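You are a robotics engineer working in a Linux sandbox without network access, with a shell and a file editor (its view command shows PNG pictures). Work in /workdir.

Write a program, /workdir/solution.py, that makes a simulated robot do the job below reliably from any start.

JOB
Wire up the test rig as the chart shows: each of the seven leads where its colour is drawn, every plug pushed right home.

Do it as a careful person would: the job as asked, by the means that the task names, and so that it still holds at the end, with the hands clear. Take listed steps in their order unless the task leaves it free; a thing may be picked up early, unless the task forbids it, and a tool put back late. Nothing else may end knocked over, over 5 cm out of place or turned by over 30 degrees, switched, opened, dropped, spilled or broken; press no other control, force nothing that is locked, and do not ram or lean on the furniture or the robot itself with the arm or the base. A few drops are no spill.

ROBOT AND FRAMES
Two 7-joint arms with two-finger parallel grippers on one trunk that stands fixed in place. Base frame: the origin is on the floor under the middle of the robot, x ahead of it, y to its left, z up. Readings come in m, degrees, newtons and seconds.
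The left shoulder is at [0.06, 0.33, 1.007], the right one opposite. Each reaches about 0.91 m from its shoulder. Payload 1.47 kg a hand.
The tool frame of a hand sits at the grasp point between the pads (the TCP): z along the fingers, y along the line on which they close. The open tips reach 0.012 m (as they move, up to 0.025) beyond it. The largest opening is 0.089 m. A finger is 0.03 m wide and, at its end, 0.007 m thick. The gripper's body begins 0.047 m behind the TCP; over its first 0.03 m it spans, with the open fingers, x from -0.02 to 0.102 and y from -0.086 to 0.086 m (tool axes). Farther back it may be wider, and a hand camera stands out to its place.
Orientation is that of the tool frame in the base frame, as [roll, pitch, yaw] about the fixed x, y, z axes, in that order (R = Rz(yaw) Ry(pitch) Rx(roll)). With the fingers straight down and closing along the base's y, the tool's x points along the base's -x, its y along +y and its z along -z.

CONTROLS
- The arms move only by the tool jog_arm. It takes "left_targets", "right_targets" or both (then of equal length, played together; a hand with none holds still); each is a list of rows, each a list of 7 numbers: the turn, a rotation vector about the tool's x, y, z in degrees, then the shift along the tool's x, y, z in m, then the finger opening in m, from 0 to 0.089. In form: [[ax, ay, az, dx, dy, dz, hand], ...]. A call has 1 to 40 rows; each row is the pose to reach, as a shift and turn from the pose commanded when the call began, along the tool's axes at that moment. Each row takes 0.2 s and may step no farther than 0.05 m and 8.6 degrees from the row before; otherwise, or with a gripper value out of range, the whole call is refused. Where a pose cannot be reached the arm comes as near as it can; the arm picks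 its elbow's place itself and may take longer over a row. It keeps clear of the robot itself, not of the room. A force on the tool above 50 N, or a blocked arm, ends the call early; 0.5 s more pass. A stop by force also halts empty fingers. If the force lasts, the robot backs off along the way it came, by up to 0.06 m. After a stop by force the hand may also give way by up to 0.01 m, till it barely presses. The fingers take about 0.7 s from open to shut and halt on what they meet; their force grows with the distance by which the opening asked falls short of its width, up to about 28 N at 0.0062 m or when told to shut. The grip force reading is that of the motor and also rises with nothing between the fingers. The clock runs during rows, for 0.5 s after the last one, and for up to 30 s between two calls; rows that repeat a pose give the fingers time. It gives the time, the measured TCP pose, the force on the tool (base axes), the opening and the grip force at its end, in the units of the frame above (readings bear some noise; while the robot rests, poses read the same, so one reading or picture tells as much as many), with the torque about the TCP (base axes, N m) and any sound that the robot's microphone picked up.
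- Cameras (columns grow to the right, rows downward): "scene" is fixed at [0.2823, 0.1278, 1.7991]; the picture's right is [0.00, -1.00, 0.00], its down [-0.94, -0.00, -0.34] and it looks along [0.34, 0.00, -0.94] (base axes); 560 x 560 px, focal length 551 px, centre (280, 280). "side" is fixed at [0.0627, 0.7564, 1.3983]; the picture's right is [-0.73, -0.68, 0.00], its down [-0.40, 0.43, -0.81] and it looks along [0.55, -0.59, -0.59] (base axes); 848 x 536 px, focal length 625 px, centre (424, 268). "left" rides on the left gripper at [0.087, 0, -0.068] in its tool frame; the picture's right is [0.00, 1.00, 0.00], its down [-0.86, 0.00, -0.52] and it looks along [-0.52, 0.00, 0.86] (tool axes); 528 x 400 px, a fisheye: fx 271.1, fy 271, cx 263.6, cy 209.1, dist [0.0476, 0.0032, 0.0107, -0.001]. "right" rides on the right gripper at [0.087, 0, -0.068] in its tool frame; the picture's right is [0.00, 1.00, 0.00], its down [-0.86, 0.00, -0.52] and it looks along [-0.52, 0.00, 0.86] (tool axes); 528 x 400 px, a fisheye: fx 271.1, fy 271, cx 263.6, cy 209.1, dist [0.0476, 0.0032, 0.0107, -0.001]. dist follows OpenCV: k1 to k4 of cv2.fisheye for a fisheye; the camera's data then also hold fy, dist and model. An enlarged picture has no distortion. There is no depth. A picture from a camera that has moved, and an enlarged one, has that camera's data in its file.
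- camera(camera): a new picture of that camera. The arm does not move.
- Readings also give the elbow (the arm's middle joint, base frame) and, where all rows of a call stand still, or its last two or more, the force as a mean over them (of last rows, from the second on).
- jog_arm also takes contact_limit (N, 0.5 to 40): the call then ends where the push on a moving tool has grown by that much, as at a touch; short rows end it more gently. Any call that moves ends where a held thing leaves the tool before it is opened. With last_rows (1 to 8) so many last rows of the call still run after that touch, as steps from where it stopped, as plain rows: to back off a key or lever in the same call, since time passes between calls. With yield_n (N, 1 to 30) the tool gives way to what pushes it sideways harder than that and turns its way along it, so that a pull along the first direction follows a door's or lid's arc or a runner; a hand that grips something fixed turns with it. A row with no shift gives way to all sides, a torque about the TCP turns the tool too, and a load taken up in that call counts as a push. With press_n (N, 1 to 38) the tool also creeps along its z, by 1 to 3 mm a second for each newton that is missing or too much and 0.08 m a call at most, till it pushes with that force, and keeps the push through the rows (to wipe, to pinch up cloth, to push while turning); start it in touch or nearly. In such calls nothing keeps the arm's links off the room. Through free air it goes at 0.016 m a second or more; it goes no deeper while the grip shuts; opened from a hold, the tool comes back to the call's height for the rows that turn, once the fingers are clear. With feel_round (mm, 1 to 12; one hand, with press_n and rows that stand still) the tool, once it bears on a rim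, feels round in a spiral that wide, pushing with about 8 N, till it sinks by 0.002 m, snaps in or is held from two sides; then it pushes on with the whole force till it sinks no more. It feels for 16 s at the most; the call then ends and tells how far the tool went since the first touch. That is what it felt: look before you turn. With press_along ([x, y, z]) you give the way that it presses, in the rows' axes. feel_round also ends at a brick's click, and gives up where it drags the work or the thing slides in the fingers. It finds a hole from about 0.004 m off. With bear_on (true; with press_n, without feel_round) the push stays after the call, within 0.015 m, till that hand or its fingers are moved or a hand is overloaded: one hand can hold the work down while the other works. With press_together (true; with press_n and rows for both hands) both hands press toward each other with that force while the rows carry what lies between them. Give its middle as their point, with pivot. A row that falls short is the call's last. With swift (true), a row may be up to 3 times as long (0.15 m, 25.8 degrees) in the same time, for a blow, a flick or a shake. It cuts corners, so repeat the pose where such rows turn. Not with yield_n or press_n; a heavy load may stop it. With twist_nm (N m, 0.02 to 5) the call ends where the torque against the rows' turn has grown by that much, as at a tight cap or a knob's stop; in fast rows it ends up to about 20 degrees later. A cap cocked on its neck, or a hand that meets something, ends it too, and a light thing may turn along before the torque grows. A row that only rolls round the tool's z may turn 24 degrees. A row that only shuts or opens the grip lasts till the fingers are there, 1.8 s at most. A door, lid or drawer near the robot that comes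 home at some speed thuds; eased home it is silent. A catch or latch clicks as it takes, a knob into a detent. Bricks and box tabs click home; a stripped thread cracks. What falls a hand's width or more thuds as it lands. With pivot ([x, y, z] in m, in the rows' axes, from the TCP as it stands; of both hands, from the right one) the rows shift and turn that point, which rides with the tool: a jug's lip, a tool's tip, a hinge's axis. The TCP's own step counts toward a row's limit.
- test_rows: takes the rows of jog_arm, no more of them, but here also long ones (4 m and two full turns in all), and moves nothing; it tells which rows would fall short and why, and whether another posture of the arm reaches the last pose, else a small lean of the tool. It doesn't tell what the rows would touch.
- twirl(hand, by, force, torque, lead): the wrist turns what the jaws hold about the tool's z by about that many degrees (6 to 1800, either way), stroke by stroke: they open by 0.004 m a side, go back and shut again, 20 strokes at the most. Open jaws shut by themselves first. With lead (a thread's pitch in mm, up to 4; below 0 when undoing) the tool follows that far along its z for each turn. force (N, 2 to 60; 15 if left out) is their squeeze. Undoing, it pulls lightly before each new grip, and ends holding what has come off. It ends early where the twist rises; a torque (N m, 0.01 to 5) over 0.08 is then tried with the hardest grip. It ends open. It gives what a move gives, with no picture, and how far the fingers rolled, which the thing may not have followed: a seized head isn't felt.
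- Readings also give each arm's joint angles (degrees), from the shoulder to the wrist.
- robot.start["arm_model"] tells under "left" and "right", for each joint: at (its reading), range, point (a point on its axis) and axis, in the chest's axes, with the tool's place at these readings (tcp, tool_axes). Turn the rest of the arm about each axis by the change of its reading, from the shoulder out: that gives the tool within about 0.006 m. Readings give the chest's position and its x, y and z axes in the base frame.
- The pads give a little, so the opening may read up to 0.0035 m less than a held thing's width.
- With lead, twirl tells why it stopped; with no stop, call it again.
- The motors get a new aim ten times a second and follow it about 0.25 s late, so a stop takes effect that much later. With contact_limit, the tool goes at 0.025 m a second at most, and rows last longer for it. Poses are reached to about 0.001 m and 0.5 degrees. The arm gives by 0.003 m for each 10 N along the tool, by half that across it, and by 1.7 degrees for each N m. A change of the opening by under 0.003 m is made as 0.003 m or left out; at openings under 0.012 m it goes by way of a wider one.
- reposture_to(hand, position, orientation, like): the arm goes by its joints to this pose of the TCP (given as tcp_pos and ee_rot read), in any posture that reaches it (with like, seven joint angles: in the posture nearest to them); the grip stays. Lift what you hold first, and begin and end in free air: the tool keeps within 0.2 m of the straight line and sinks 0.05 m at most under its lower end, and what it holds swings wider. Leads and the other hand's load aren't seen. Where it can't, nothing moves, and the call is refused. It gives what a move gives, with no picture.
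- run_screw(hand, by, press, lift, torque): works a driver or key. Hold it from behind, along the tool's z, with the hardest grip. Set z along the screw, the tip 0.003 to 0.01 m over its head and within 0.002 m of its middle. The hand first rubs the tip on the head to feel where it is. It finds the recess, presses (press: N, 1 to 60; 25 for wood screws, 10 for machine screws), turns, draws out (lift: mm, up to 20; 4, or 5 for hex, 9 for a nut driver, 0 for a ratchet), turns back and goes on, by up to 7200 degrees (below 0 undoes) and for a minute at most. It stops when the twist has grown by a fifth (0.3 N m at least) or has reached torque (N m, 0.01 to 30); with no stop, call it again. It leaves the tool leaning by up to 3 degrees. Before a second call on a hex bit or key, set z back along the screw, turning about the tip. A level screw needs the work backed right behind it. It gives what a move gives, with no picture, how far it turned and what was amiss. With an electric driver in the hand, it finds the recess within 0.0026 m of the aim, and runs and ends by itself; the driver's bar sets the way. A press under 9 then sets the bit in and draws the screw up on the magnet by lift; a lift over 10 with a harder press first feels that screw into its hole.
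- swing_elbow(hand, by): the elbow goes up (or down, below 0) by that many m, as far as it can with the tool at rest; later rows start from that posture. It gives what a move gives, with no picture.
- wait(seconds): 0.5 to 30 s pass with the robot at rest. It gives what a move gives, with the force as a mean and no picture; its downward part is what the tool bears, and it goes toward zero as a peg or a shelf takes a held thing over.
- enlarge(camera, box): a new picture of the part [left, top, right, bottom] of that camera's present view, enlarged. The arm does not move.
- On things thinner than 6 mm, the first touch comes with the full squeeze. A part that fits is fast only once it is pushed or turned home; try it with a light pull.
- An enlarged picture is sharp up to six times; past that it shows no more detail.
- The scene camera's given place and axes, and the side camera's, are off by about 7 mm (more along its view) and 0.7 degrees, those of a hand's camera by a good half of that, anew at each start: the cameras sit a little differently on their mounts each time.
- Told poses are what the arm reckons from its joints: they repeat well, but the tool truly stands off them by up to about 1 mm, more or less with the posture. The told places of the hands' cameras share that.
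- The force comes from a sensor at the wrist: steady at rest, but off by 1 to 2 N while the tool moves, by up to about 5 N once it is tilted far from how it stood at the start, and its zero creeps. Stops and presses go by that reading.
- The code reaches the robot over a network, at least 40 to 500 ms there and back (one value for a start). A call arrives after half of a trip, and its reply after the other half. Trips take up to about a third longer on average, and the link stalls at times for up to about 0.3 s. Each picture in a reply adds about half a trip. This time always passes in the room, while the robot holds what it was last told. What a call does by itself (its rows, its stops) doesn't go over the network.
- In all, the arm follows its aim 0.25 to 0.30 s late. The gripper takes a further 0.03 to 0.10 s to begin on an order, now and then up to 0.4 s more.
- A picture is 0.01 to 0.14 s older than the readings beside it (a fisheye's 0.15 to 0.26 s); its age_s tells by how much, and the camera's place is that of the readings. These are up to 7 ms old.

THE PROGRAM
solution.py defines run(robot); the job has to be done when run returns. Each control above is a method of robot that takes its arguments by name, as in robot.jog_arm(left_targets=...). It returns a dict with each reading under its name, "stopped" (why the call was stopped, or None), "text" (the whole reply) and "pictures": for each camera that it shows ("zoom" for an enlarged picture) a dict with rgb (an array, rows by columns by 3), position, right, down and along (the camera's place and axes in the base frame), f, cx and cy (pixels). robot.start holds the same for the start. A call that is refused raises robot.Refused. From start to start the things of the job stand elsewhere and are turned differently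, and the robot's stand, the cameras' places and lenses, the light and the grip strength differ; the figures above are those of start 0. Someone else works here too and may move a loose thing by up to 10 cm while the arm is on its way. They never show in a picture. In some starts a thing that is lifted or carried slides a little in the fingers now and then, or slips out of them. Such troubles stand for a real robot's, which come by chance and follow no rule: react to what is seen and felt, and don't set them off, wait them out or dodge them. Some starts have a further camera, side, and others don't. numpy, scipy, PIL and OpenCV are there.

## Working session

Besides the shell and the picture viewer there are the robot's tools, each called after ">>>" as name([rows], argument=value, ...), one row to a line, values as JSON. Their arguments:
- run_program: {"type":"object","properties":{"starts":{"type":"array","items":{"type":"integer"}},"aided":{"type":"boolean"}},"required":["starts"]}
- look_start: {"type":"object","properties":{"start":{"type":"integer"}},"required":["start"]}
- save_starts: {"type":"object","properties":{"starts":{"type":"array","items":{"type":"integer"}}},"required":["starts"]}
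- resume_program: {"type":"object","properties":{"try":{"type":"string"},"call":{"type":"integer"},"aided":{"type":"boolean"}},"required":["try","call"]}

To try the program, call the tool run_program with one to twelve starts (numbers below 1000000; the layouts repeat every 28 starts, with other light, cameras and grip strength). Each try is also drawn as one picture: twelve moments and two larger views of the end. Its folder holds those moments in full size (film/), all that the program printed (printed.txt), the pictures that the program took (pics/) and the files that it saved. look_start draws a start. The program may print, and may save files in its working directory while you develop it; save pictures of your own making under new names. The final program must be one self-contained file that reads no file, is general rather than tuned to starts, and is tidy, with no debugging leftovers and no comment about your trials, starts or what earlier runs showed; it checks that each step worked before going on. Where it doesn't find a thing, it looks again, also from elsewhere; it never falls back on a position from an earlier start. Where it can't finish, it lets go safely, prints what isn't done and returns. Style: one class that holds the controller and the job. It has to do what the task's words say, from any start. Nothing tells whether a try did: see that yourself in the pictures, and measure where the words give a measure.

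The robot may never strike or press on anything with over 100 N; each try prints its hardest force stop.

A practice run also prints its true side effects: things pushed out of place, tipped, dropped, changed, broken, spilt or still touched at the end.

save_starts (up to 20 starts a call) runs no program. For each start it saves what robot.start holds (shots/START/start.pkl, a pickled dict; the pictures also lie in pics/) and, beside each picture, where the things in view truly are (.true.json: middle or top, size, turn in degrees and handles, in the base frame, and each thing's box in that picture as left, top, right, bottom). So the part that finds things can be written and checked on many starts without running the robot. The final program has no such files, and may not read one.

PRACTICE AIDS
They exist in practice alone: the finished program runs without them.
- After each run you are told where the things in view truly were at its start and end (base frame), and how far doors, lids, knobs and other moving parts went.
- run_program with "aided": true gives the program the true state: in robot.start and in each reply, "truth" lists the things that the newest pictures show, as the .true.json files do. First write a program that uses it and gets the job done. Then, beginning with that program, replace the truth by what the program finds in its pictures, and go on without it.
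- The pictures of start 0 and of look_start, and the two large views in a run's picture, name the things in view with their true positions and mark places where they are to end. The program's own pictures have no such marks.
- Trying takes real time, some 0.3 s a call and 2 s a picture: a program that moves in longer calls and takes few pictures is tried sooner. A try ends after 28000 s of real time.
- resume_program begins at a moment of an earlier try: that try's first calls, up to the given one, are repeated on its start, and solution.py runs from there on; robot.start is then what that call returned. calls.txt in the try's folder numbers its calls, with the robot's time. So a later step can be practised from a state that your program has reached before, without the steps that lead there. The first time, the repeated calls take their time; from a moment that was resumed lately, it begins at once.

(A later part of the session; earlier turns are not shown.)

```bash
cd /workdir && wc -l dev/main.py && sed -n 1,420p dev/main.py
```

```text
1369 dev/main.py
"""Wires up the test rig: each plug is found, gripped at a slant and pushed home in its socket.

Everything is planned in the rig's frame: its origin lies on the table under the jig's + socket,
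x points away from the robot, y to its left and z up. A pose of a hand is [x, y, z, yaw, lean,
roll] in m and degrees. Its point is the toe, the corner of the fingertips on the camera's side.
At yaw 0 the camera is on the side away from the robot, and a positive lean tips the fingers away
from the robot. A lying plug has the yaw of the hand that grips it with the camera over its cable.
"""
from collections import Counter
from functools import lru_cache
from itertools import product

import cv2
import numpy as np
from scipy import ndimage
from scipy.optimize import least_squares
from scipy.spatial.transform import Rotation

# The chart: each lead's colour and its sockets.
LEADS = {
    "red": ("supply +", "meter A"),
    "black": ("supply -", "jig -"),
    "yellow": ("jig +", "meter COM"),
    "grey": ("supply 12V", "hub 12V"),
    "white": ("jig DATA", "hub 1"),
    "green": ("purple phone", "hub 2"),
    "blue": ("pink phone", "hub 3"),
}
COLOURS = {socket: colour for colour, sockets in LEADS.items() for socket in sockets}
# Which hand fills which sockets: lead by lead, and those whose slack falls over other sockets late.
STAGES = (
    ("left", ("supply +", "meter A", "supply -", "jig -", "jig +", "meter COM")),
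    ("right", ("hub 1", "jig DATA", "hub 2", "purple phone", "hub 3", "pink phone")),
    ("left", ("supply 12V", "hub 12V")),
)
# Low ways by which a lead's first end comes to its socket, so that the cable trails clear of it.
LEAD_INS = {
    "supply +": [(0.09, 0.14)],
    "supply -": [(0.09, 0.14), (0.065, 0.09), (0.065, 0.02)],
    "hub 1": [(0.01, -0.29)],
    "hub 2": [(0.01, -0.29)],
    "hub 3": [(0.01, -0.29)],
}
# Faces that carry sockets: x from, x to, y from, y to, height, colour.
FACES = {
    "jig": (-0.072, 0.030, -0.069, 0.065, 0.037, (95, 98, 108)),
    "hub": (-0.050, 0.010, -0.249, -0.102, 0.0355, (165, 168, 176)),
    "supply": (0.083, 0.212, -0.045, 0.065, 0.0708, (190, 187, 175)),
    "meter": (0.083, 0.212, -0.136, -0.054, 0.0448, (195, 105, 35)),
    "pink": (0.107, 0.116, -0.221, -0.156, 0.1495, (200, 130, 150)),
    "purple": (0.180, 0.189, -0.241, -0.176, 0.1497, (100, 65, 150)),
}
BOXES = ("jig", "hub", "supply", "meter")
# Sockets: face, x, y, kind of plug.
SOCKETS = {
    "jig -": ("jig", 0.0, 0.0432, "banana"),
    "jig +": ("jig", 0.0, 0.0, "banana"),
    "jig DATA": ("jig", 0.0, -0.0442, "C"),
    "hub 12V": ("hub", -0.0238, -0.1224, "barrel"),
    "hub 1": ("hub", -0.0238, -0.1586, "A"),
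    "hub 2": ("hub", -0.0238, -0.1936, "A"),
    "hub 3": ("hub", -0.0238, -0.2288, "A"),
    "supply +": ("supply", 0.1005, 0.0463, "banana"),
    "supply -": ("supply", 0.1005, 0.0111, "banana"),
    "supply 12V": ("supply", 0.1005, -0.0240, "barrel"),
    "meter A": ("meter", 0.1005, -0.0752, "banana"),
    "meter COM": ("meter", 0.1005, -0.1134, "banana"),
    "pink phone": ("pink", 0.1116, -0.1885, "C"),
    "purple phone": ("purple", 0.1848, -0.2085, "C"),
}
RED_RINGS = ("jig +", "supply +", "meter A")
# The table, and the rest of the rig (board, circuit, knobs, phone stands), as x, x, y, y, height.
TABLE = (-0.149, 0.5, -0.9, 0.408, 0.0)
FITTINGS = [
    (-0.083, 0.218, -0.258, 0.071, 0.010),
    (-0.064, -0.030, -0.058, 0.056, 0.042),
    (0.135, 0.167, -0.030, 0.052, 0.090),
    (0.135, 0.165, -0.110, -0.080, 0.060),
    (0.097, 0.126, -0.228, -0.149, 0.052),
    (0.170, 0.199, -0.248, -0.169, 0.052),
]
# The room that belongs to the neighbouring work places.
NEIGHBOURS = [
    (-0.11, 0.5, -0.9, -0.607, 0.05),
    (0.13, 0.5, -0.9, -0.607, 0.28),
    (-0.02, 0.5, 0.42, 0.7, 0.04),
]
# Plugs as they lie: width, height and length of the body, and length of the metal tip.
PLUGS = {
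    "banana": (0.012, 0.012, 0.032, 0.016),
    "barrel": (0.012, 0.012, 0.028, 0.010),
    "A": (0.017, 0.009, 0.027, 0.008),
    "C": (0.013, 0.008, 0.024, 0.006),
    "A on edge": (0.009, 0.017, 0.027, 0.008),
    "C on edge": (0.008, 0.013, 0.024, 0.006),
}
# The width and height of their metal tips.
TIPS = {"banana": (0.004, 0.004), "barrel": (0.0055, 0.0055), "A": (0.012, 0.0045), "C": (0.0083, 0.0026)}
# Colours against the table's, as logarithms of red over green and of blue over green.
TINTS = {"red": (1.12, 0.0), "yellow": (0.12, -1.21), "green": (-0.84, -0.49), "blue": (-0.57, 0.75)}
SIDE = {"left": 1, "right": -1}
OTHER = {"left": "right", "right": "left"}
TABLE_HEIGHT = 0.75
MIDDLE = -0.095  # of the rig, in y
CELL = 0.002
OPEN = 0.089
SLANTS = (30, 22, 15)  # of the fingers from upright, when they grip a lying plug to push it in
TOE = np.array([0.015, 0.0, 0.025])  # in the tool frame
CAMERA = np.array([0.087, 0.0, -0.068])
CAMERA_AXES = np.array([[0.0, 1.0, 0.0], [-0.856, 0.0, -0.517], [-0.517, 0.0, 0.856]])
UP = np.array([0.0, 0.0, 1.0])
# Joint angles far from the joints' ends: with the fingers down, and with them tipped forward.
RESTING = [-60, 30, 60, 120, -50, 60, -50]
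LEANING = [25, -10, 0, 155, 25, -25, -10]


def heading(yaw):
    """Where the tip of a lying plug points, and the direction across it."""
    cos, sin = np.cos(np.radians(yaw)), np.sin(np.radians(yaw))
    return np.array([-cos, -sin, 0.0]), np.array([-sin, cos, 0.0])


def attitude(pose):
    turn = Rotation.from_euler("ZXY", [pose[3], pose[5], -pose[4]], degrees=True)
    return turn.as_matrix() * [1, -1, -1]


def raised(pose, by):
    return pose + np.array([0, 0, by, 0, 0, 0])


def wrapped(angle):
    return (angle + 180) % 360 - 180


def mesh(x0, x1, y0, y1, step):
    xs = x0 + step * np.arange(round((x1 - x0) / step) + 1)
    ys = y0 + step * np.arange(round((y1 - y0) / step) + 1)
    return np.meshgrid(xs, ys, indexing="ij")


def points(x, y, z):
    return np.stack(np.broadcast_arrays(x, y, z), -1)


def project(picture, where):
    """Pixels at which a picture shows points."""
    seen = (np.asarray(where) - picture["position"]) @ picture["axes"].T
    if picture.get("model") == "fisheye":
        radius = np.maximum(np.hypot(seen[..., 0], seen[..., 1]), 1e-9)
        angle = np.arctan2(radius, seen[..., 2])
        scale = angle * np.polyval([*picture["dist"][::-1], 1], angle ** 2) / radius
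    else:
        scale = 1 / np.maximum(seen[..., 2], 1e-6)
    focal = picture["f"], picture.get("fy", picture["f"])
    return seen[..., :2] * scale[..., None] * focal + (picture["cx"], picture["cy"])


def sample(picture, where):
    """A picture's colours at a grid of points; black where it does not show them."""
    pixels = np.clip(project(picture, where), -9, 9999).astype(np.float32)
    return cv2.remap(picture["rgb"], pixels, None, cv2.INTER_LINEAR).astype(np.float32)


def shades(rgb):
    """Brightness, red over green and blue over green, as logarithms."""
    logs = np.log(rgb + 6)
    return points(logs.mean(-1), logs[..., 0] - logs[..., 1], logs[..., 2] - logs[..., 1])


def ramp(value, low, high):
    return np.clip((value - low) / (high - low), 0, 1)


def adjacent(plug, other):
    """Whether two plugs lie too close together for a finger to get between them."""
    return np.linalg.norm(plug["place"] - other["place"]) < 0.026


class Wiring:
    """The controller of both arms, and the job."""

    def __init__(self, robot):
        self.robot = robot
        self.state = dict(robot.start)
        self.lens = {hand: robot.start["pictures"][hand] for hand in SIDE}
        self.joints = {hand: np.array(robot.start["arm_model"][hand]["point"]) for hand in SIDE}
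        self.origin, self.axes = np.array([0.55, 0.13, TABLE_HEIGHT]), np.eye(3)
        self.mount = {hand: np.zeros(6) for hand in SIDE}
        self.gap = {hand: OPEN for hand in SIDE}
        self.sockets = {name: np.array([x, y, FACES[face][4]])
                        for name, (face, x, y, _) in SOCKETS.items()}
        self.filled = {}  # socket: the pose in which a hand grips the plug that stands in it
        self.misses = {hand: [np.zeros(2)] for hand in SIDE}  # how far beside its aim each hole was
        self.hold = 60, 0.03  # the lean at which a held plug should hang upright, and the toe over its front
        self.snapped = False  # whether a plug was heard to go home
        self.suspects = set()  # sockets of which one was heard to lose its plug
        self.astray = set()  # colours of leads with an end that cannot be had where it lies
        self.dice = np.random.default_rng(0)
        self.table = {}  # the table's shade as each hand's camera sees it
        self.yaw = {hand: -180.0 * side for hand, side in SIDE.items()}
        self.map_room()

    # ---------------------------------------------------------------- the room

    def map_room(self):
        """Height maps of what a plug can lie on, and of what a hand has to stay above."""
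        x, y = self.cells = mesh(-0.4, 0.5, -0.9, 0.7, CELL)

        def heights(boxes):
            return np.max([np.where((x >= x0) & (x <= x1) & (y >= y0) & (y <= y1), top, -0.5)
                           for x0, x1, y0, y1, top, *_ in boxes], axis=0)

        phones = heights([FACES["pink"], FACES["purple"]])
        low = heights([TABLE, *FITTINGS, *(FACES[face] for face in BOXES)])
        chart = np.where((y > -0.2) & (x > 0.195), np.minimum((x - 0.195) * 1.8, 0.27), -0.5)
        self.ground = np.maximum(low, phones)
        self.solid = np.maximum(ndimage.maximum_filter(np.max([low, heights(NEIGHBOURS), chart], axis=0), 3), phones)
        self.padded = np.maximum(self.solid, ndimage.maximum_filter(phones, 13))

    def height(self, table, x, y):
        rows = np.clip(np.rint((x + 0.4) / CELL).astype(int), 0, table.shape[0] - 1)
        columns = np.clip(np.rint((y + 0.9) / CELL).astype(int), 0, table.shape[1] - 1)
        return table[rows, columns]

    def obstacles(self, cables=False, margin=True):
        """The height map with the standing plugs, their cables' arches and a margin round the phones."""
        x, y = self.cells
        table = self.padded if margin else self.solid
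        for name in self.filled:
            place = self.sockets[name]
            distance = np.hypot(x - place[0], y - place[1])
            above = np.minimum(0.08, 0.11 - distance) if cables else np.where(distance < 0.011, 0.045, -1)
            table = np.maximum(table, place[2] + above)
        return table

    @staticmethod
    def hand_boxes(gap):
        """The hand as boxes along the tool's axes, from its toe; the fingers come first."""
        half = gap / 2
        boxes = np.reshape([(-0.015, 0.015, half, half + 0.007, -0.045, 0.025),
                            (-0.010, 0.010, half + 0.007, half + 0.014, -0.045, 0.017),
                            (-0.010, 0.010, 0.03, 0.053 + 0.75 * half, -0.065, -0.028),
                            (-0.030, 0.030, 0.0, 0.054, -0.100, -0.047),
                            (-0.038, 0.038, 0.0, 0.054, -0.160, -0.100),
                            (-0.058, -0.030, 0.0, 0.020, -0.122, -0.080),
                            (0.070, 0.104, 0.0, 0.018, -0.095, -0.061),
                            (-0.050, 0.050, 0.0, 0.050, -0.290, -0.170)], (-1, 3, 2))
        return [box * [[1], [side], [1]] - TOE[:, None] for box in boxes for side in (1, -1)]

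    @classmethod
    @lru_cache
    def outline(cls, gap, boxes=None, spacing=0.014):
        """Points on the hand, or on its first boxes."""
        cloud = []
        for box in cls.hand_boxes(gap)[:boxes]:
            axes = [np.linspace(a, b, 2 + int(abs(b - a) / spacing)) for a, b in box]
            cloud += [p for p in product(*axes) if any(v in (a[0], a[-1]) for v, a in zip(p, axes))]
        return np.array(cloud)

    def clearance(self, pose, outline, table):
        """How far the hand stays above a height map."""
        x, y, z = (outline @ attitude(pose).T + pose[:3]).T
        return (z - self.height(table, x, y)).min()

    # ---------------------------------------------------------------- moving

    def call(self, name, **arguments):
        reply = getattr(self.robot, name)(**arguments)
        self.state.update(reply)
        self.snapped |= "snap" in reply["text"]
        if "pop" in reply["text"]:
            self.suspects = set(self.filled)
        return reply

    def tool(self, pose):
        """The TCP and the tool's axes in the base frame."""
        axes = self.axes @ attitude(pose)
        return self.origin + self.axes @ pose[:3] - axes @ TOE, axes

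    def pose(self, hand):
        """The pose that a hand reports."""
        axes = Rotation.from_euler("xyz", self.state[hand + "_ee_rot"], degrees=True).as_matrix()
        toe = (np.array(self.state[hand + "_tcp_pos"]) + axes @ TOE - self.origin) @ self.axes
        turn = Rotation.from_matrix(self.axes.T @ axes * [1, -1, -1])
        yaw, roll, pitch = turn.as_euler("ZXY", degrees=True)
        return np.array([*toe, self.yaw[hand] + wrapped(yaw - self.yaw[hand]), -pitch, roll])

    def steps(self, hand, way, step, turn):
        poses = [self.pose(hand)]
        for pose in way:
            change = pose - poses[-1]
            count = max(np.linalg.norm(change[:3]) / step, np.linalg.norm(change[3:]) / turn)
            poses += list(np.linspace(poses[-1], pose, int(np.ceil(count - 1e-6)) + 1)[1:])
        return poses[1:] or poses

    def rows(self, hand, poses, gaps=None):
        place, axes = self.tool(self.pose(hand))
        rows, last = [], np.zeros(3)
        for pose, gap in zip(poses, gaps or [self.gap[hand]] * len(poses)):
            there, turned = self.tool(pose)
            turn = Rotation.from_matrix(axes.T @ turned).as_rotvec(degrees=True)
            if np.linalg.norm(turn - last) > 180:
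                turn = turn - 360 * turn / np.linalg.norm(turn)
            rows.append([float(v) for v in (*turn, *(there - place) @ axes, gap)])
            last = turn
        return {hand + "_targets": rows}

    def move(self, hand, *way, gap=None, step=0.04, **options):
        """Moves through poses; returns why it stopped short, or None."""
        if gap is not None:
            self.gap[hand] = gap
        poses = self.steps(hand, way, step, 7.0)
        while poses:
            part, poses = poses[:39], poses[39:]
            rows = self.rows(hand, part + part[-1:])
            self.yaw[hand] = (self.pose(hand)[3] + part[-1][3]) / 2
            stopped = self.call("jog_arm", **rows, **options)["stopped"]
            self.yaw[hand] = self.pose(hand)[3]
            if stopped or poses and np.linalg.norm((self.pose(hand) - part[-1])[:3]) > 0.005:
                return stopped or "out of reach"
        return None

    def go(self, hand, *way, **options):
        """A move through free air, which has to arrive."""
        for part in (way, way[-1:]):
            stopped = self.move(hand, *part, **options)
            miss = self.pose(hand) - way[-1]
            if stopped:
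                break
            if np.linalg.norm(miss[:3]) < 0.003 and np.linalg.norm(miss[3:]) < 2.5:
                return
        raise RuntimeError(f"the {hand} hand did not arrive ({stopped or 'out of reach'})")

    def fingers(self, hand, gap):
        """Opens or shuts the fingers where they are; returns the opening reached."""
        self.gap[hand] = gap = min(gap, OPEN)
        self.call("jog_arm", **{hand + "_targets": [[0, 0, 0, 0, 0, 0, gap]] * 2})
        return self.state[hand + "_finger_gap"]

    def in_reach(self, hand, pose, spare=0.025):
        """A quick guess whether the arm is long enough and its wrist turns far enough."""
        shoulder, _, _, elbow, wrist, _, flange = self.joints[hand]
        upper, fore = np.linalg.norm(elbow - shoulder), np.linalg.norm(wrist - elbow)
        offset = np.linalg.norm((flange - wrist)[:2])
        place, axes = self.tool(pose)
        way = place - 0.247 * axes[:, 2] - shoulder - self.state["chest position"]
        along = way @ axes[:, 2]
        span = np.hypot(along, np.linalg.norm(way - along * axes[:, 2]) - offset)
        if not 0.12 < span < upper + fore - spare:
            return False
        swing = np.degrees(np.arccos((fore ** 2 + span ** 2 - upper ** 2) / (2 * fore * span)))
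        turn = SIDE[hand] * (pose[3] - np.degrees(np.arctan2(way[1], way[0])))
        return -185 - 0.7 * swing < turn < 110

    def can_follow(self, hand, way):
        """Asks the robot whether the arm can follow these poses from where it is."""
        poses = self.steps(hand, way, 0.25, 40.0)[:40]
        try:
            reply = self.robot.test_rows(**self.rows(hand, poses))
        except self.robot.Refused:
            return False
        return "fall short" not in reply["text"]

    def route(self, hand, start, end, gap):
        """Poses that lead from one pose to another, within reach and high over what lies between."""
        table, outline = self.obstacles(cables=True), self.outline(gap)
        for lean in (-90, 0, 20, 40):
            tops = [np.array([*pose[:2], 0, pose[3], max(pose[4], lean), pose[5]]) for pose in (start, end)]
            needed = 0.045 - min(self.clearance(pose, outline, table) for pose in np.linspace(*tops, 15))
            tops[0][2], tops[1][2] = max(needed, start[2]), max(needed, end[2])
            if all(self.in_reach(hand, pose, 0.015) for pose in np.linspace(*tops, 5)):
                break
        up, down = (raised(pose, min(top[2] - pose[2], 0.05)) for pose, top in zip((start, end), tops))
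        return [up, *tops, down, end]

    def travel(self, hand, end, gap=OPEN):
        way = self.route(hand, self.pose(hand), end, max(gap, self.gap[hand]))
        if self.pose(hand)[2] < 0.05 and gap != self.gap[hand]:
            self.go(hand, way.pop(0))
        self.go(hand, *way, gap=gap)

    def station(self, ahead, aside, height, yaw, lean):
        """A pose that far ahead of the robot and that far to the left of the rig's middle."""
        return np.array([ahead - self.origin[0], MIDDLE + aside, height, yaw, lean, 0])

    def reposture(self, hand, pose, like):
        """Goes to a pose by the joints, in the posture nearest to these angles; False if it cannot."""
        place, axes = self.tool(pose)
        try:
            self.call("reposture_to", hand=hand, position=place.tolist(), like=like,
                      orientation=Rotation.from_matrix(axes).as_euler("xyz", degrees=True).tolist())
        except self.robot.Refused:
            return False
        self.yaw[hand] = pose[3]
        return True

    def rest(self, hand):
        """Takes the arm up and aside, into a posture with the elbow out."""
        side = SIDE[hand]
        pose = self.station(0.33, 0.47 * side - self.origin[1] - MIDDLE, 0.3, -90 * side, 0)
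        for height in (0.29, 0.34, 0.39):
            here = self.pose(hand)
            if here[2] < height - 0.01:
                ways = [self.route(hand, here, raised(pose, height - 0.29), OPEN)]
                ways += [[here + [ahead, 0, height - here[2], 0, lean, 0]]
                         for lean, ahead in product((0, 25, -25), (0, -0.05, 0.05))]
                self.move(hand, *next((way for way in ways if self.can_follow(hand, way)), ways[0]))
            if self.reposture(hand, pose, RESTING):
                return
        raise RuntimeError(f"the {hand} arm found no way aside")

    def touch_down(self, hand, pose, lowest=-0.003):
        """Lowers the hand over a pose till it meets something; returns how far above it that is."""
        fast = np.arange(self.pose(hand)[2] - pose[2], 0.007, -0.004)[1:]
        heights = [*fast, *np.arange(0.007, lowest, -0.0015), lowest]
        self.move(hand, *[raised(pose, height) for height in heights], contact_limit=3)
        return self.pose(hand)[2] - pose[2]

    # ---------------------------------------------------------------- looking
```

```bash
cd /workdir && sed -n 420,860p dev/main.py
```

```text
    # ---------------------------------------------------------------- looking

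    def photograph(self, hand, about=None, radius=None):
        """A picture from a hand's camera, enlarged round a point if one is given."""
        if about is None:
            picture = self.call("camera", camera=hand)["pictures"][hand]
        else:
            pose = self.pose(hand)
            lens = dict(self.lens[hand], position=pose[:3] + attitude(pose) @ (CAMERA - TOE),
                        axes=CAMERA_AXES @ attitude(pose).T)
            size = np.array(lens["rgb"].shape[1::-1])
            half = min(lens["f"] * np.arctan(radius / np.linalg.norm(about - lens["position"])),
                       size[1] / 2)
            middle = np.clip(project(lens, about), half, size - half)
            box = [int(v) for v in (*middle - half, *middle + half)]
            picture = self.call("enlarge", camera=hand, box=box)["pictures"]["zoom"]
        return dict(picture, hand=hand, pose=self.pose(hand), gap=self.state[hand + "_finger_gap"])

    def placed(self, picture, mount=None):
        """A picture with its camera's true place and axes in the rig's frame."""
        mount = self.mount[picture["hand"]] if mount is None else mount
        axes = np.array([picture["right"], picture["down"], picture["along"]])
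        position = (picture["position"] + mount[:3] @ axes - self.origin) @ self.axes
        axes = Rotation.from_rotvec(mount[3:]).as_matrix() @ axes @ self.axes
        return dict(picture, position=position, axes=axes)

    def aim(self, hand, target, height, yaws, leans=(18, 8, -4, -16, -28)):
        """Brings the camera that high over a point's level, to see it past the fingers."""
        table, outline = self.obstacles(cables=True), self.outline(OPEN)
        ray = np.array([-np.sin(np.radians(20)), 0, np.cos(np.radians(20))])
        poses = []
        for lean, yaw, more in sorted(product(leans, yaws, (0, 0.05, 0.1)), key=lambda choice: (
                abs(choice[0] - leans[0]) + abs(choice[1] - yaws[0]) / 5 + 250 * choice[2])):
            pose = np.array([0, 0, 0, yaw, lean, 0.0])
            sight = attitude(pose) @ ray
            pose[:3] = target + sight * (height + more) / sight[2] - attitude(pose) @ (CAMERA - TOE)
            if self.in_reach(hand, pose) and self.clearance(pose, outline, table) > 0.015:
                poses.append(pose)
        for index, pose in enumerate(poses[:2] + poses[:12:2]):
            if index == 2:
                self.rest(hand)
            if self.can_follow(hand, self.route(hand, self.pose(hand), pose, OPEN)):
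                self.travel(hand, pose)
                return True
        return False

    # ---------------------------------------------------------------- finding the rig

    @staticmethod
    def drawing(face, x, y):
        """What a face of the rig looks like at a grid of points."""
        x0, x1, y0, y1, _, colour = FACES[face]
        dark, metal, red, wood = (38, 38, 40), (150, 150, 150), (190, 45, 40), (140, 105, 60)
        image = np.full(x.shape + (3,), wood, np.float32)
        image[(x > x0) & (x < x1) & (y > y0) & (y < y1)] = colour
        for name, (owner, sx, sy, kind) in SOCKETS.items():
            if owner != face:
                continue
            radius = np.hypot(x - sx, y - sy)
            if kind == "banana":
                image[(radius > 0.005) & (radius < 0.00875)] = red if name in RED_RINGS else dark
                image[radius < 0.0023] = dark
            elif kind == "barrel":
                image[radius < 0.0035] = dark
            else:
                deep, wide = (0.0027, 0.0065) if kind == "A" else (0.0017, 0.0046)
                beyond = np.maximum(abs(x - sx) - deep, abs(y - sy) - wide)
                image[beyond < 0.0008] = metal
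                image[beyond < 0] = dark
        return image

    def guess_rig(self, pictures):
        """Moves the frame to where the faces match these pictures best."""
        step, reach, best = 0.003, 75, (-np.inf,)
        weights = np.float32([0.12, 1, 1])
        for yaw in range(-16, 17, 4):
            turn = Rotation.from_euler("z", yaw, degrees=True).as_matrix()
            score = 0
            for face, picture in product(BOXES, pictures):
                x0, x1, y0, y1, top, _ = FACES[face]
                x, y = mesh(x0 - 0.012, x1 + 0.012, y0 - 0.012, y1 + 0.012, step)
                pattern = cv2.GaussianBlur(shades(self.drawing(face, x, y)) * weights, (0, 0), 0.8)
                x, y = mesh(x[0, 0] - reach * step, x[-1, 0] + reach * step,
                            y[0, 0] - reach * step, y[0, -1] + reach * step, step)
                image = shades(sample(self.placed(picture), points(x, y, top) @ turn.T)) * weights
                match = cv2.matchTemplate(image, pattern, cv2.TM_CCOEFF_NORMED)
                score = score + cv2.dilate(match, np.ones((3, 3)))
            if score.max() > best[0]:
                best = score.max(), np.unravel_index(score.argmax(), score.shape), turn
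        _, cell, turn = best
        self.axes = self.axes @ turn
        self.origin = self.origin + self.axes @ [*(np.array(cell) - reach) * step, 0]

    def spot_socket(self, picture, name, reach):
        """The pixel at which a socket shows within reach of its expected place, or None."""
        face, sx, sy, _ = SOCKETS[name]
        step = 0.00025
        deep = 0.004 if "phone" in name else 0.011
        pattern = self.drawing(face, *mesh(sx - deep, sx + deep, sy - 0.011, sy + 0.011, step))
        x, y = mesh(-deep - reach, deep + reach, -0.011 - reach, 0.011 + reach, step)
        match = cv2.matchTemplate(sample(picture, points(x, y, 0) + self.sockets[name]),
                                  cv2.GaussianBlur(pattern, (0, 0), 2), cv2.TM_CCOEFF_NORMED)
        if match.max() < 0.7:
            return None
        shift = np.array(np.unravel_index(match.argmax(), match.shape)) * step - reach
        return project(picture, self.sockets[name] + [*shift, 0])

    def fit_rig(self, pictures, reach):
        """Fits the rig's place and the cameras' mounts to the sockets; tells if they agree."""
        sightings = []
        for picture in pictures:
            placed = self.placed(picture)
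            pixels = {name: self.spot_socket(placed, name, reach) for name in SOCKETS}
            pixels = {name: pixel for name, pixel in pixels.items() if pixel is not None}
            if len(pixels) >= 3:
                sightings.append((picture, np.array([self.sockets[name] for name in pixels]),
                                  np.array(list(pixels.values()))))
        if not sightings:
            return False
        origin, axes = self.origin, self.axes

        def misses(values):
            self.origin = origin + values[:3]
            self.axes = axes @ Rotation.from_rotvec(values[3] * UP).as_matrix()
            self.mount = {"left": values[4:10], "right": values[10:]}
            errors = [(project(self.placed(picture), places) - pixels).ravel() / picture["f"] / 0.002
                      for picture, places, pixels in sightings]
            priors = values[4:] / np.tile([0.002] * 3 + [0.004] * 3, 2)
            level = np.full(30, (self.origin[2] - TABLE_HEIGHT) / 0.0015)
            return np.concatenate([*errors, priors, level])

        guess = np.concatenate([np.zeros(4), self.mount["left"], self.mount["right"]])
        errors = misses(least_squares(misses, guess, loss="soft_l1", x_scale=0.001).x)
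        counts = [sum(len(places) for picture, places, _ in sightings if picture["hand"] == hand)
                  for hand in {picture["hand"] for picture in pictures}]
        return min(counts) >= 15 and np.median(abs(errors)) < 1.2

    def survey(self):
        """Finds the rig and calibrates both hand cameras on it."""
        first = [dict(self.lens[hand], hand=hand) for hand in SIDE]
        for hand in SIDE:
            self.rest(hand)
        middle = np.array([0.06, -0.09, 0.05])
        self.guess_rig(first)
        for attempt in range(3):
            pictures = []
            for hand, side in SIDE.items():
                way = self.origin + middle - self.joints[hand][0]
                bearing = np.degrees(np.arctan2(way[1], way[0])) * side
                for yaw, leans in ((-165, (-16, -28)), (-150, (12, 2, -8, -20, -35)), (-110, (8, -4, -16, -28)),
                                   (-75, (-12, -24)), (-35, (18, 8, 30, 42)), (10, (45, 55))):
                    yaws = [side * (bearing + yaw + 12 * attempt + more) for more in (0, 15, -15)]
                    if self.aim(hand, middle, 0.31, yaws, leans):
                        pictures.append(self.photograph(hand, middle, 0.19))
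                self.rest(hand)
            if attempt:
                self.guess_rig(pictures)
            if [self.fit_rig(pictures, reach) for reach in (0.014, 0.006, 0.003)][-1]:
                bare = points(*mesh(-0.135, -0.1, -0.25, 0.07, 0.005), 0)
                for hand in SIDE:
                    rgb = np.vstack([sample(self.placed(picture), bare)
                                     for picture in pictures if picture["hand"] == hand])
                    self.table[hand] = np.median(shades(rgb[rgb.min(-1) > 60]), axis=0)
                return
            self.mount = {hand: np.zeros(6) for hand in SIDE}
        raise RuntimeError("the rig was not found")

    # ---------------------------------------------------------------- finding plugs

    def hidden(self, eye, where, pose, gap):
        """Which of these points the fingers of a hand in that pose hide from an eye."""
        axes = attitude(pose)
        rays = ((where - eye) @ axes).astype(np.float32) + 1e-9
        eye, hidden = (eye - pose[:3]) @ axes, False
        for box in self.hand_boxes(gap)[:6]:
            one, other = ((side - eye).astype(np.float32) / rays for side in box.T)
            enter, leave = np.minimum(one, other).max(-1), np.maximum(one, other).min(-1)
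            hidden = hidden | (np.maximum(enter, 0) < np.minimum(leave, 1))
        return hidden

    def view(self, picture, middle, radius, step):
        """A grid on the ground, and how much each point of it looks like each lead's colour."""
        picture = self.placed(picture)
        x, y = mesh(middle[0] - radius, middle[0] + radius, middle[1] - radius, middle[1] + radius, step)
        ground = self.height(self.ground, x, y)
        where = points(x, y, np.maximum(ground, 0) + 0.008)
        rgb = sample(picture, where)
        shade = shades(rgb)
        shade[..., 1:] = cv2.GaussianBlur(shade[..., 1:], (0, 0), 1.0)
        shown = (rgb.sum(-1) > 0) & (ground >= 0) & (self.height(self.solid, x, y) < ground + 0.05)
        shown &= ~self.hidden(picture["position"], where, picture["pose"], picture["gap"])
        sight = picture["position"] - where
        for rise in np.arange(0.002, 0.15, 0.006):
            back = sight[..., :2] * rise / sight[..., 2:]
            shown &= self.height(self.ground, x + back[..., 0], y + back[..., 1]) < where[..., 2] + rise
        bare = shown & (ground == 0) & (shade[..., 0] > np.percentile(shade[..., 0], 90) - 0.9)
        table = np.median(shade[bare if bare.sum() > 100 else slice(None)].reshape(-1, 3), axis=0)
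        bare &= abs(shade - table)[..., 1:].max(-1) < 0.3
        skip = round(0.004 / step)
        coarse = np.where(bare[..., None], shade, table)[::skip, ::skip]
        shade -= cv2.resize(ndimage.median_filter(coarse, (13, 13, 1), mode="reflect"), x.shape[::-1])
        light, tint = shade[..., 0], shade[..., 1:]
        strength, coolness = np.linalg.norm(tint, axis=-1), tint[..., 1] - tint[..., 0]
        maps = {}
        for colour, wanted in TINTS.items():
            share = tint @ wanted / np.dot(wanted, wanted)
            agreement = share * np.linalg.norm(wanted) / (strength + 1e-6)
            maps[colour] = ramp(share, 0.25, 0.6) * ramp(agreement, 0.82, 0.92)
        plain = ramp(strength, 0.32, 0.22) * (ground < 0.02)
        maps["black"] = plain * ramp(light, -0.35, -0.7) * ramp(coolness, -0.01, 0.07)
        maps["white"] = plain * ramp(coolness, 0.03, 0.085) * ramp(light, -0.15, 0.05)
        maps["grey"] = (plain * ramp(coolness, 0.045, 0.12)
                        * ramp(light, -0.75, -0.55) * ramp(light, 0.25, 0.12))
        return dict(x=x, y=y, step=step,
                    maps={colour: (like * shown).astype(np.float32) for colour, like in maps.items()})

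    @staticmethod
    @lru_cache(None)
    def plug_pattern(kind, yaw, step):
        """Weights that reward a plug's body and tail, and punish its colour all round it."""
        width, _, length, tip = PLUGS[kind]
        grid = points(*mesh(-0.04, 0.04, -0.04, 0.04, step), 0)
        along, across = (grid @ direction for direction in heading(yaw))
        across, end, side = abs(across), length / 2, width / 2

        def patch(back, front, inner, outer):
            inside = (ramp(along - back, -step / 2, step / 2) * ramp(front - along, -step / 2, step / 2)
                      * ramp(outer - across, -step / 2, step / 2) * (across >= inner))
            return inside / inside.sum()

        return (patch(-end, end, 0, side)
                - 0.6 * patch(-end, end, side + 0.0005, side + 0.004)
                - 0.25 * patch(end, end + 0.004, side - 0.002, side + 0.002)
                - 0.2 * patch(-end - 0.005, -end, 0.004, side + 0.002)
                + 0.25 * patch(-end - 0.016, -end, 0, 0.002)
                - 0.2 * patch(end + tip, end + tip + 0.008, 0, 0.004)).astype(np.float32)

    def detect(self, view, colour, kinds, yaws):
        """The loose plugs of a colour that a view shows, best first."""
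        x, y, like = view["x"], view["y"], view["maps"][colour]
        best = np.full(like.shape, -np.inf)
        choice = np.zeros(like.shape, int)
        choices = list(product(kinds, yaws))
        for index, (kind, yaw) in enumerate(choices):
            score = cv2.filter2D(like, -1, self.plug_pattern(kind, yaw, view["step"]),
                                 borderType=cv2.BORDER_CONSTANT)
            choice[score > best] = index
            best = np.maximum(best, score)
        for name in self.filled:
            best[np.hypot(x - self.sockets[name][0], y - self.sockets[name][1]) < 0.02] = -np.inf
        plugs = []
        while len(plugs) < 5 and best.max() > 0.45:
            cell = np.unravel_index(best.argmax(), best.shape)
            kind, yaw = choices[choice[cell]]
            place = np.array([x[cell], y[cell], max(self.height(self.ground, x[cell], y[cell]), 0)])
            plugs.append(dict(colour=colour, kind=kind, place=place, yaw=yaw, score=best[cell], view=view))
            along, across = ((points(x, y, 0) - place) @ way for way in heading(yaw))
            best[(along > -0.032) & (along < 0.025) & (abs(across) < 0.011)] = -np.inf
        return plugs

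    def find_plugs(self, hand, colour, kinds, wanted):
        """Searches the hand's side of the table, then looks at the likeliest plugs from close by.

        Returns the wide view, and those plugs of a close view that may be the wanted one or crowd it.
        """
        side, first = SIDE[hand], None
        shapes = [shape for shape in PLUGS if shape.split()[0] in kinds]
        likely = wanted, "A on edge", "C on edge"
        for x, y, yaw in ((0.02, 0.32, -60), (0.05, 0.19, -100), (0.03, 0.03, -30), (0.1, 0.38, 0)):
            target = np.array([x, MIDDLE + side * y, 0])
            if not self.aim(hand, target, 0.33, [side * (yaw + more) for more in (0, 30, -30)]):
                continue
            wide = self.view(self.photograph(hand), target, 0.24, 0.001)
            first = first or wide
            guesses = self.detect(wide, colour, shapes, range(0, 360, 10))
            guesses.sort(key=lambda plug: 0.3 * (plug["place"][2] > 0.02) - plug["score"]
                         - 0.15 * (plug["kind"] == wanted))
            doubtful = []
            for guess in guesses[:3]:
                near = self.look_closely(hand, shapes, guess)
                plugs = [plug for plug in near if plug["kind"] in likely]
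                if plugs and plugs[0]["score"] > 0.85:
                    return first, [plug for plug in near if plug["score"] > 0.85
                                   and (plug["kind"] in likely or adjacent(plug, plugs[0]))]
                doubtful += [plug for plug in plugs if plug["score"] > 0.68]
            if doubtful:
                return first, [max(doubtful, key=lambda plug: plug["score"])]
        return first, []

    def look_closely(self, hand, shapes, guess):
        """The plugs that a close picture shows round the place of a guessed one."""
        side, place = SIDE[hand], guess["place"]
        yaw = np.clip(side * self.hand_yaw(hand, guess["yaw"]), -120, 40)
        if not self.aim(hand, place, 0.2, [side * (yaw + more) for more in (0, -25, 25, -55, 55)]):
            return []
        view = self.view(self.photograph(hand, place, 0.085), place, 0.08, 0.0005)
        return [plug for plug in self.detect(view, guess["colour"], shapes, range(0, 360, 4))
                if np.linalg.norm(plug["place"] - place) < 0.05]

    @staticmethod
    def lookup(view, image, spots):
        rows, columns = (np.rint((spots[..., axis] - view[name][0, 0]) / view["step"]).astype(int)
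                         .clip(0, len(image) - 1) for axis, name in enumerate("xy"))
        return image[rows, columns]

    def litter(self, view, plug):
        """How high cables and plugs, other than this plug, lie at each point of a view."""
        def disc(size):
            return cv2.getStructuringElement(cv2.MORPH_ELLIPSE, (round(size / view["step"] / 2) * 2 + 1,) * 2)

        width, _, length = PLUGS[plug["kind"]][:3]
        along, across = (abs((points(view["x"], view["y"], 0) - plug["place"]) @ way)
                         for way in heading(plug["yaw"]))
        beyond = np.maximum(along - length / 2, across - width / 2)
        own = view["maps"][plug["colour"]] > 0.5
        others = (np.max(list(view["maps"].values()), axis=0) > 0.5) & ~own
        own, others = (cv2.morphologyEx(mask.astype(np.uint8), cv2.MORPH_OPEN, disc(0.002))
                       for mask in (own & (beyond > 0.0015), others))
        thick = cv2.morphologyEx(own | others, cv2.MORPH_OPEN, disc(0.0075))
        crossing = cv2.dilate(others * (beyond < -0.002), disc(0.026)) & others
        return np.maximum((thick | crossing) * 0.012, (own | others) * 0.0045)

    def clutter(self, view, litter, place, yaw, kind):
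        """The mean height of the litter in the room that the fingers need round a lying plug."""
        width, _, length, tip = PLUGS[kind]
        along, across = mesh(-length / 2 - 0.015, length / 2 + tip, -width / 2 - 0.015,
                             width / 2 + 0.015, 0.002)
        forward, sideways = heading(yaw)
        spots = place + along[..., None] * forward + across[..., None] * sideways
        return (self.lookup(view, litter, spots) * ((along > -length / 2) | (abs(across) > 0.007))).mean()

    # ---------------------------------------------------------------- moving a plug that lies badly

    @staticmethod
    def hand_yaw(hand, yaw):
        """The same direction as a yaw within the range of a hand."""
        return SIDE[hand] * ((SIDE[hand] * yaw + 240) % 360 - 240)

    def fits(self, hand, pose, gap, table):
        """Whether the hand can come down into a pose."""
        return (self.in_reach(hand, pose) and self.in_reach(hand, raised(pose, 0.06))
                and self.clearance(raised(pose, 0.002), self.outline(gap), table) > 0)

    def rests_on(self, plug, litter, pose, gap):
        """How far above a pose the fingers would come to rest on litter, and how much they meet."""
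        spots = self.outline(gap, 4, 0.003) @ attitude(pose).T + pose[:3]
        depths = self.lookup(plug["view"], litter, spots) + plug["place"][2] - spots[:, 2]
        return max(depths.max(), 0), (depths > 0.001).sum()

    def whim(self, tries):
        """A chance cost that grows with the tries, so that what has failed is not done over again."""
        return min(tries, 3) * 0.6 * self.dice.random()

    def steep_grips(self, hand, plug, tries):
        """Costs, poses and openings with which the hand can take a plug from above."""
        width, thickness = PLUGS[plug["kind"]][:2]
        forward, sideways = heading(plug["yaw"])
        table, litter, grips = self.obstacles(), self.litter(plug["view"], plug), []
        for flip, (lean, ahead), roll, shift, (room, aside) in product(
                (0, 180), ((-20, 0.007), (-8, 0.013), (8, 0.017), (20, 0.021), (35, 0.023)),
                (0, -10, 10, -20, 20), (0, 0.007, -0.007),
                ((0.01, 0), (0.01, 0.0025), (0.01, -0.0025), (0.005, 0))):
            yaw, gap = self.hand_yaw(hand, plug["yaw"] + flip), width + room
            place = plug["place"] + shift * forward + aside * sideways - ahead * heading(yaw)[0]
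            pose = np.array([*place, yaw, lean, roll])
            pose[2] -= (self.outline(gap) @ attitude(pose)[2]).min()
            height, amount = self.rests_on(plug, litter, pose, gap)
            higher = height + ((gap + width) / 2 + 0.007) * np.sin(np.radians(abs(roll)))
            if higher < thickness - 0.003 and self.fits(hand, pose, gap, table):
                caught = self.rests_on(plug, litter, pose, width + 0.003)[1]
                grips.append((flip / 300 + abs(lean) / 80 + abs(roll) / 10 + abs(shift) * 70
                              + abs(aside) * 100 + (0.01 - room) * 100 + height * 200
                              + np.sqrt(amount + caught) / 5 + self.whim(tries), pose, gap))
        return sorted(grips, key=lambda grip: grip[0])

    def free_places(self, hand, plug, wide, tether):
        """Costs, places and turns by which a plug would come to lie in the open."""
        side, kind, places = SIDE[hand], plug["kind"], []
        litter, own = self.litter(wide, plug), wide["maps"][plug["colour"]] > 0.2
        litter[(litter < 0.01) & (np.max(list(wide["maps"].values()), axis=0) > 0.2)] = 0.0045
        litter[(litter < 0.01) & own] = 0.0013
        for x, y, turn in product(np.arange(-0.105, 0.06, 0.015), np.arange(0.205, 0.47, 0.015),
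                                  (0, -30, 30, -60, 60)):
            place, yaw = np.array([x, MIDDLE + side * y, 0]), plug["yaw"] + turn
            way, tail = place - plug["place"], place - 0.05 * heading(yaw)[0]
            if np.linalg.norm(way) > 0.025:
                passed = np.linspace(plug["place"], place, 12) - 0.012 * heading(plug["yaw"])[0]
                places.append((abs(turn) / 60 + np.linalg.norm(way) * 4 + max(-way @ heading(yaw)[0], 0) * 8
                               + 5000 * self.clutter(wide, litter, place, yaw, kind)
                               + (self.lookup(wide, litter, passed) > 0.01).any()
                               + ramp(y, 0.25, 0.2) + 0.4 * ramp(x, -0.085, -0.105) + ramp(x, 0, 0.1)
                               + 15 * max(np.linalg.norm(tail - tether) - 0.24, 0), place, turn))
        table, good = self.obstacles(), []
        for cost, place, turn in sorted(places, key=lambda choice: choice[0]):
            yaw, pull = plug["yaw"] + turn, tether - place
            swing = np.clip(wrapped(np.degrees(np.arctan2(pull[1], pull[0])) - yaw), -30, 30)
            slants = [self.slant_pose(hand, dict(plug, place=place, yaw=yaw + more))
                      for more in (0, -12, 12, swing)]
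            if len(good) < 30 and all(self.fits(hand, slant, 0.03, table) for slant in slants):
                good.append((cost, place, turn))
        return good

    def shift(self, hand, plug, wide, tether, tries):
        """Carries a plug to a free place and lays it flat; False if the hand has no way to do so."""
        width, thickness = PLUGS[plug["kind"]][:2]
        table, plans = self.obstacles(), []
        tilts = (-40 * (-1) ** tries, 40 * (-1) ** tries) if width < thickness else (0,)
        for (cost, grip, gap), (more, place, turn), tilt in product(
                self.steep_grips(hand, plug, tries)[:20], self.free_places(hand, plug, wide, tether), tilts):
            spin = Rotation.from_euler("z", turn, degrees=True)
            put = grip + [0, 0, 0, turn, 0, tilt * np.cos(np.radians(grip[3] - plug["yaw"]))]
            put[:3] = place + spin.apply(grip[:3] - plug["place"])
            put[2] = -(self.outline(gap, 4) @ attitude(put)[2]).min()
            if self.fits(hand, put, gap, table):
                plans.append((cost + more + 2 * (tilt != tilts[0]), grip, gap, put, plug["yaw"] + turn))
        plans.sort(key=lambda plan: plan[0])
        for _, grip, gap, put, yaw in plans[:2] + plans[2::max(len(plans) // 8, 1)]:
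            if self.can_follow(hand, [raised(grip, 0.06), grip, raised(put, 0.04), put]):
                break
        else:
            return False
        met = self.reach_for(hand, grip, gap, thickness - 0.003)
        if self.fingers(hand, 0) < 0.0025:
            raise RuntimeError("the fingers shut on nothing")
        lead_in = raised(put, 0.02 + met) - [*0.03 * heading(yaw)[0], 0, 0, 0]
        lift = max(0.025 - self.clearance(pose, self.outline(width), table) + pose[2]
                   for pose in np.linspace(grip, lead_in, 15))
        self.go(hand, *[raised(pose, lift - pose[2]) for pose in (grip, lead_in)], lead_in,
                raised(put, 0.012 + met), step=0.03)
        self.touch_down(hand, put, -0.001)
        self.fingers(hand, width + 0.01)
        clear = self.pose(hand) - [*0.025 * attitude(put)[:, 2], 0, 0, 0]
        self.move(hand, clear, raised(clear, 0.03), step=0.015)
        return True

    def nudge(self, hand, plug, tries):
        """Drags a plug into the open with the shut fingers on its back; False if there is no way to."""
        kind, place = plug["kind"], plug["place"]
        forward, sideways = heading(plug["yaw"])
        table, litter, ways, drags = self.obstacles(), self.litter(plug["view"], plug), [], []
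        body = np.array([along * forward + across * sideways
```

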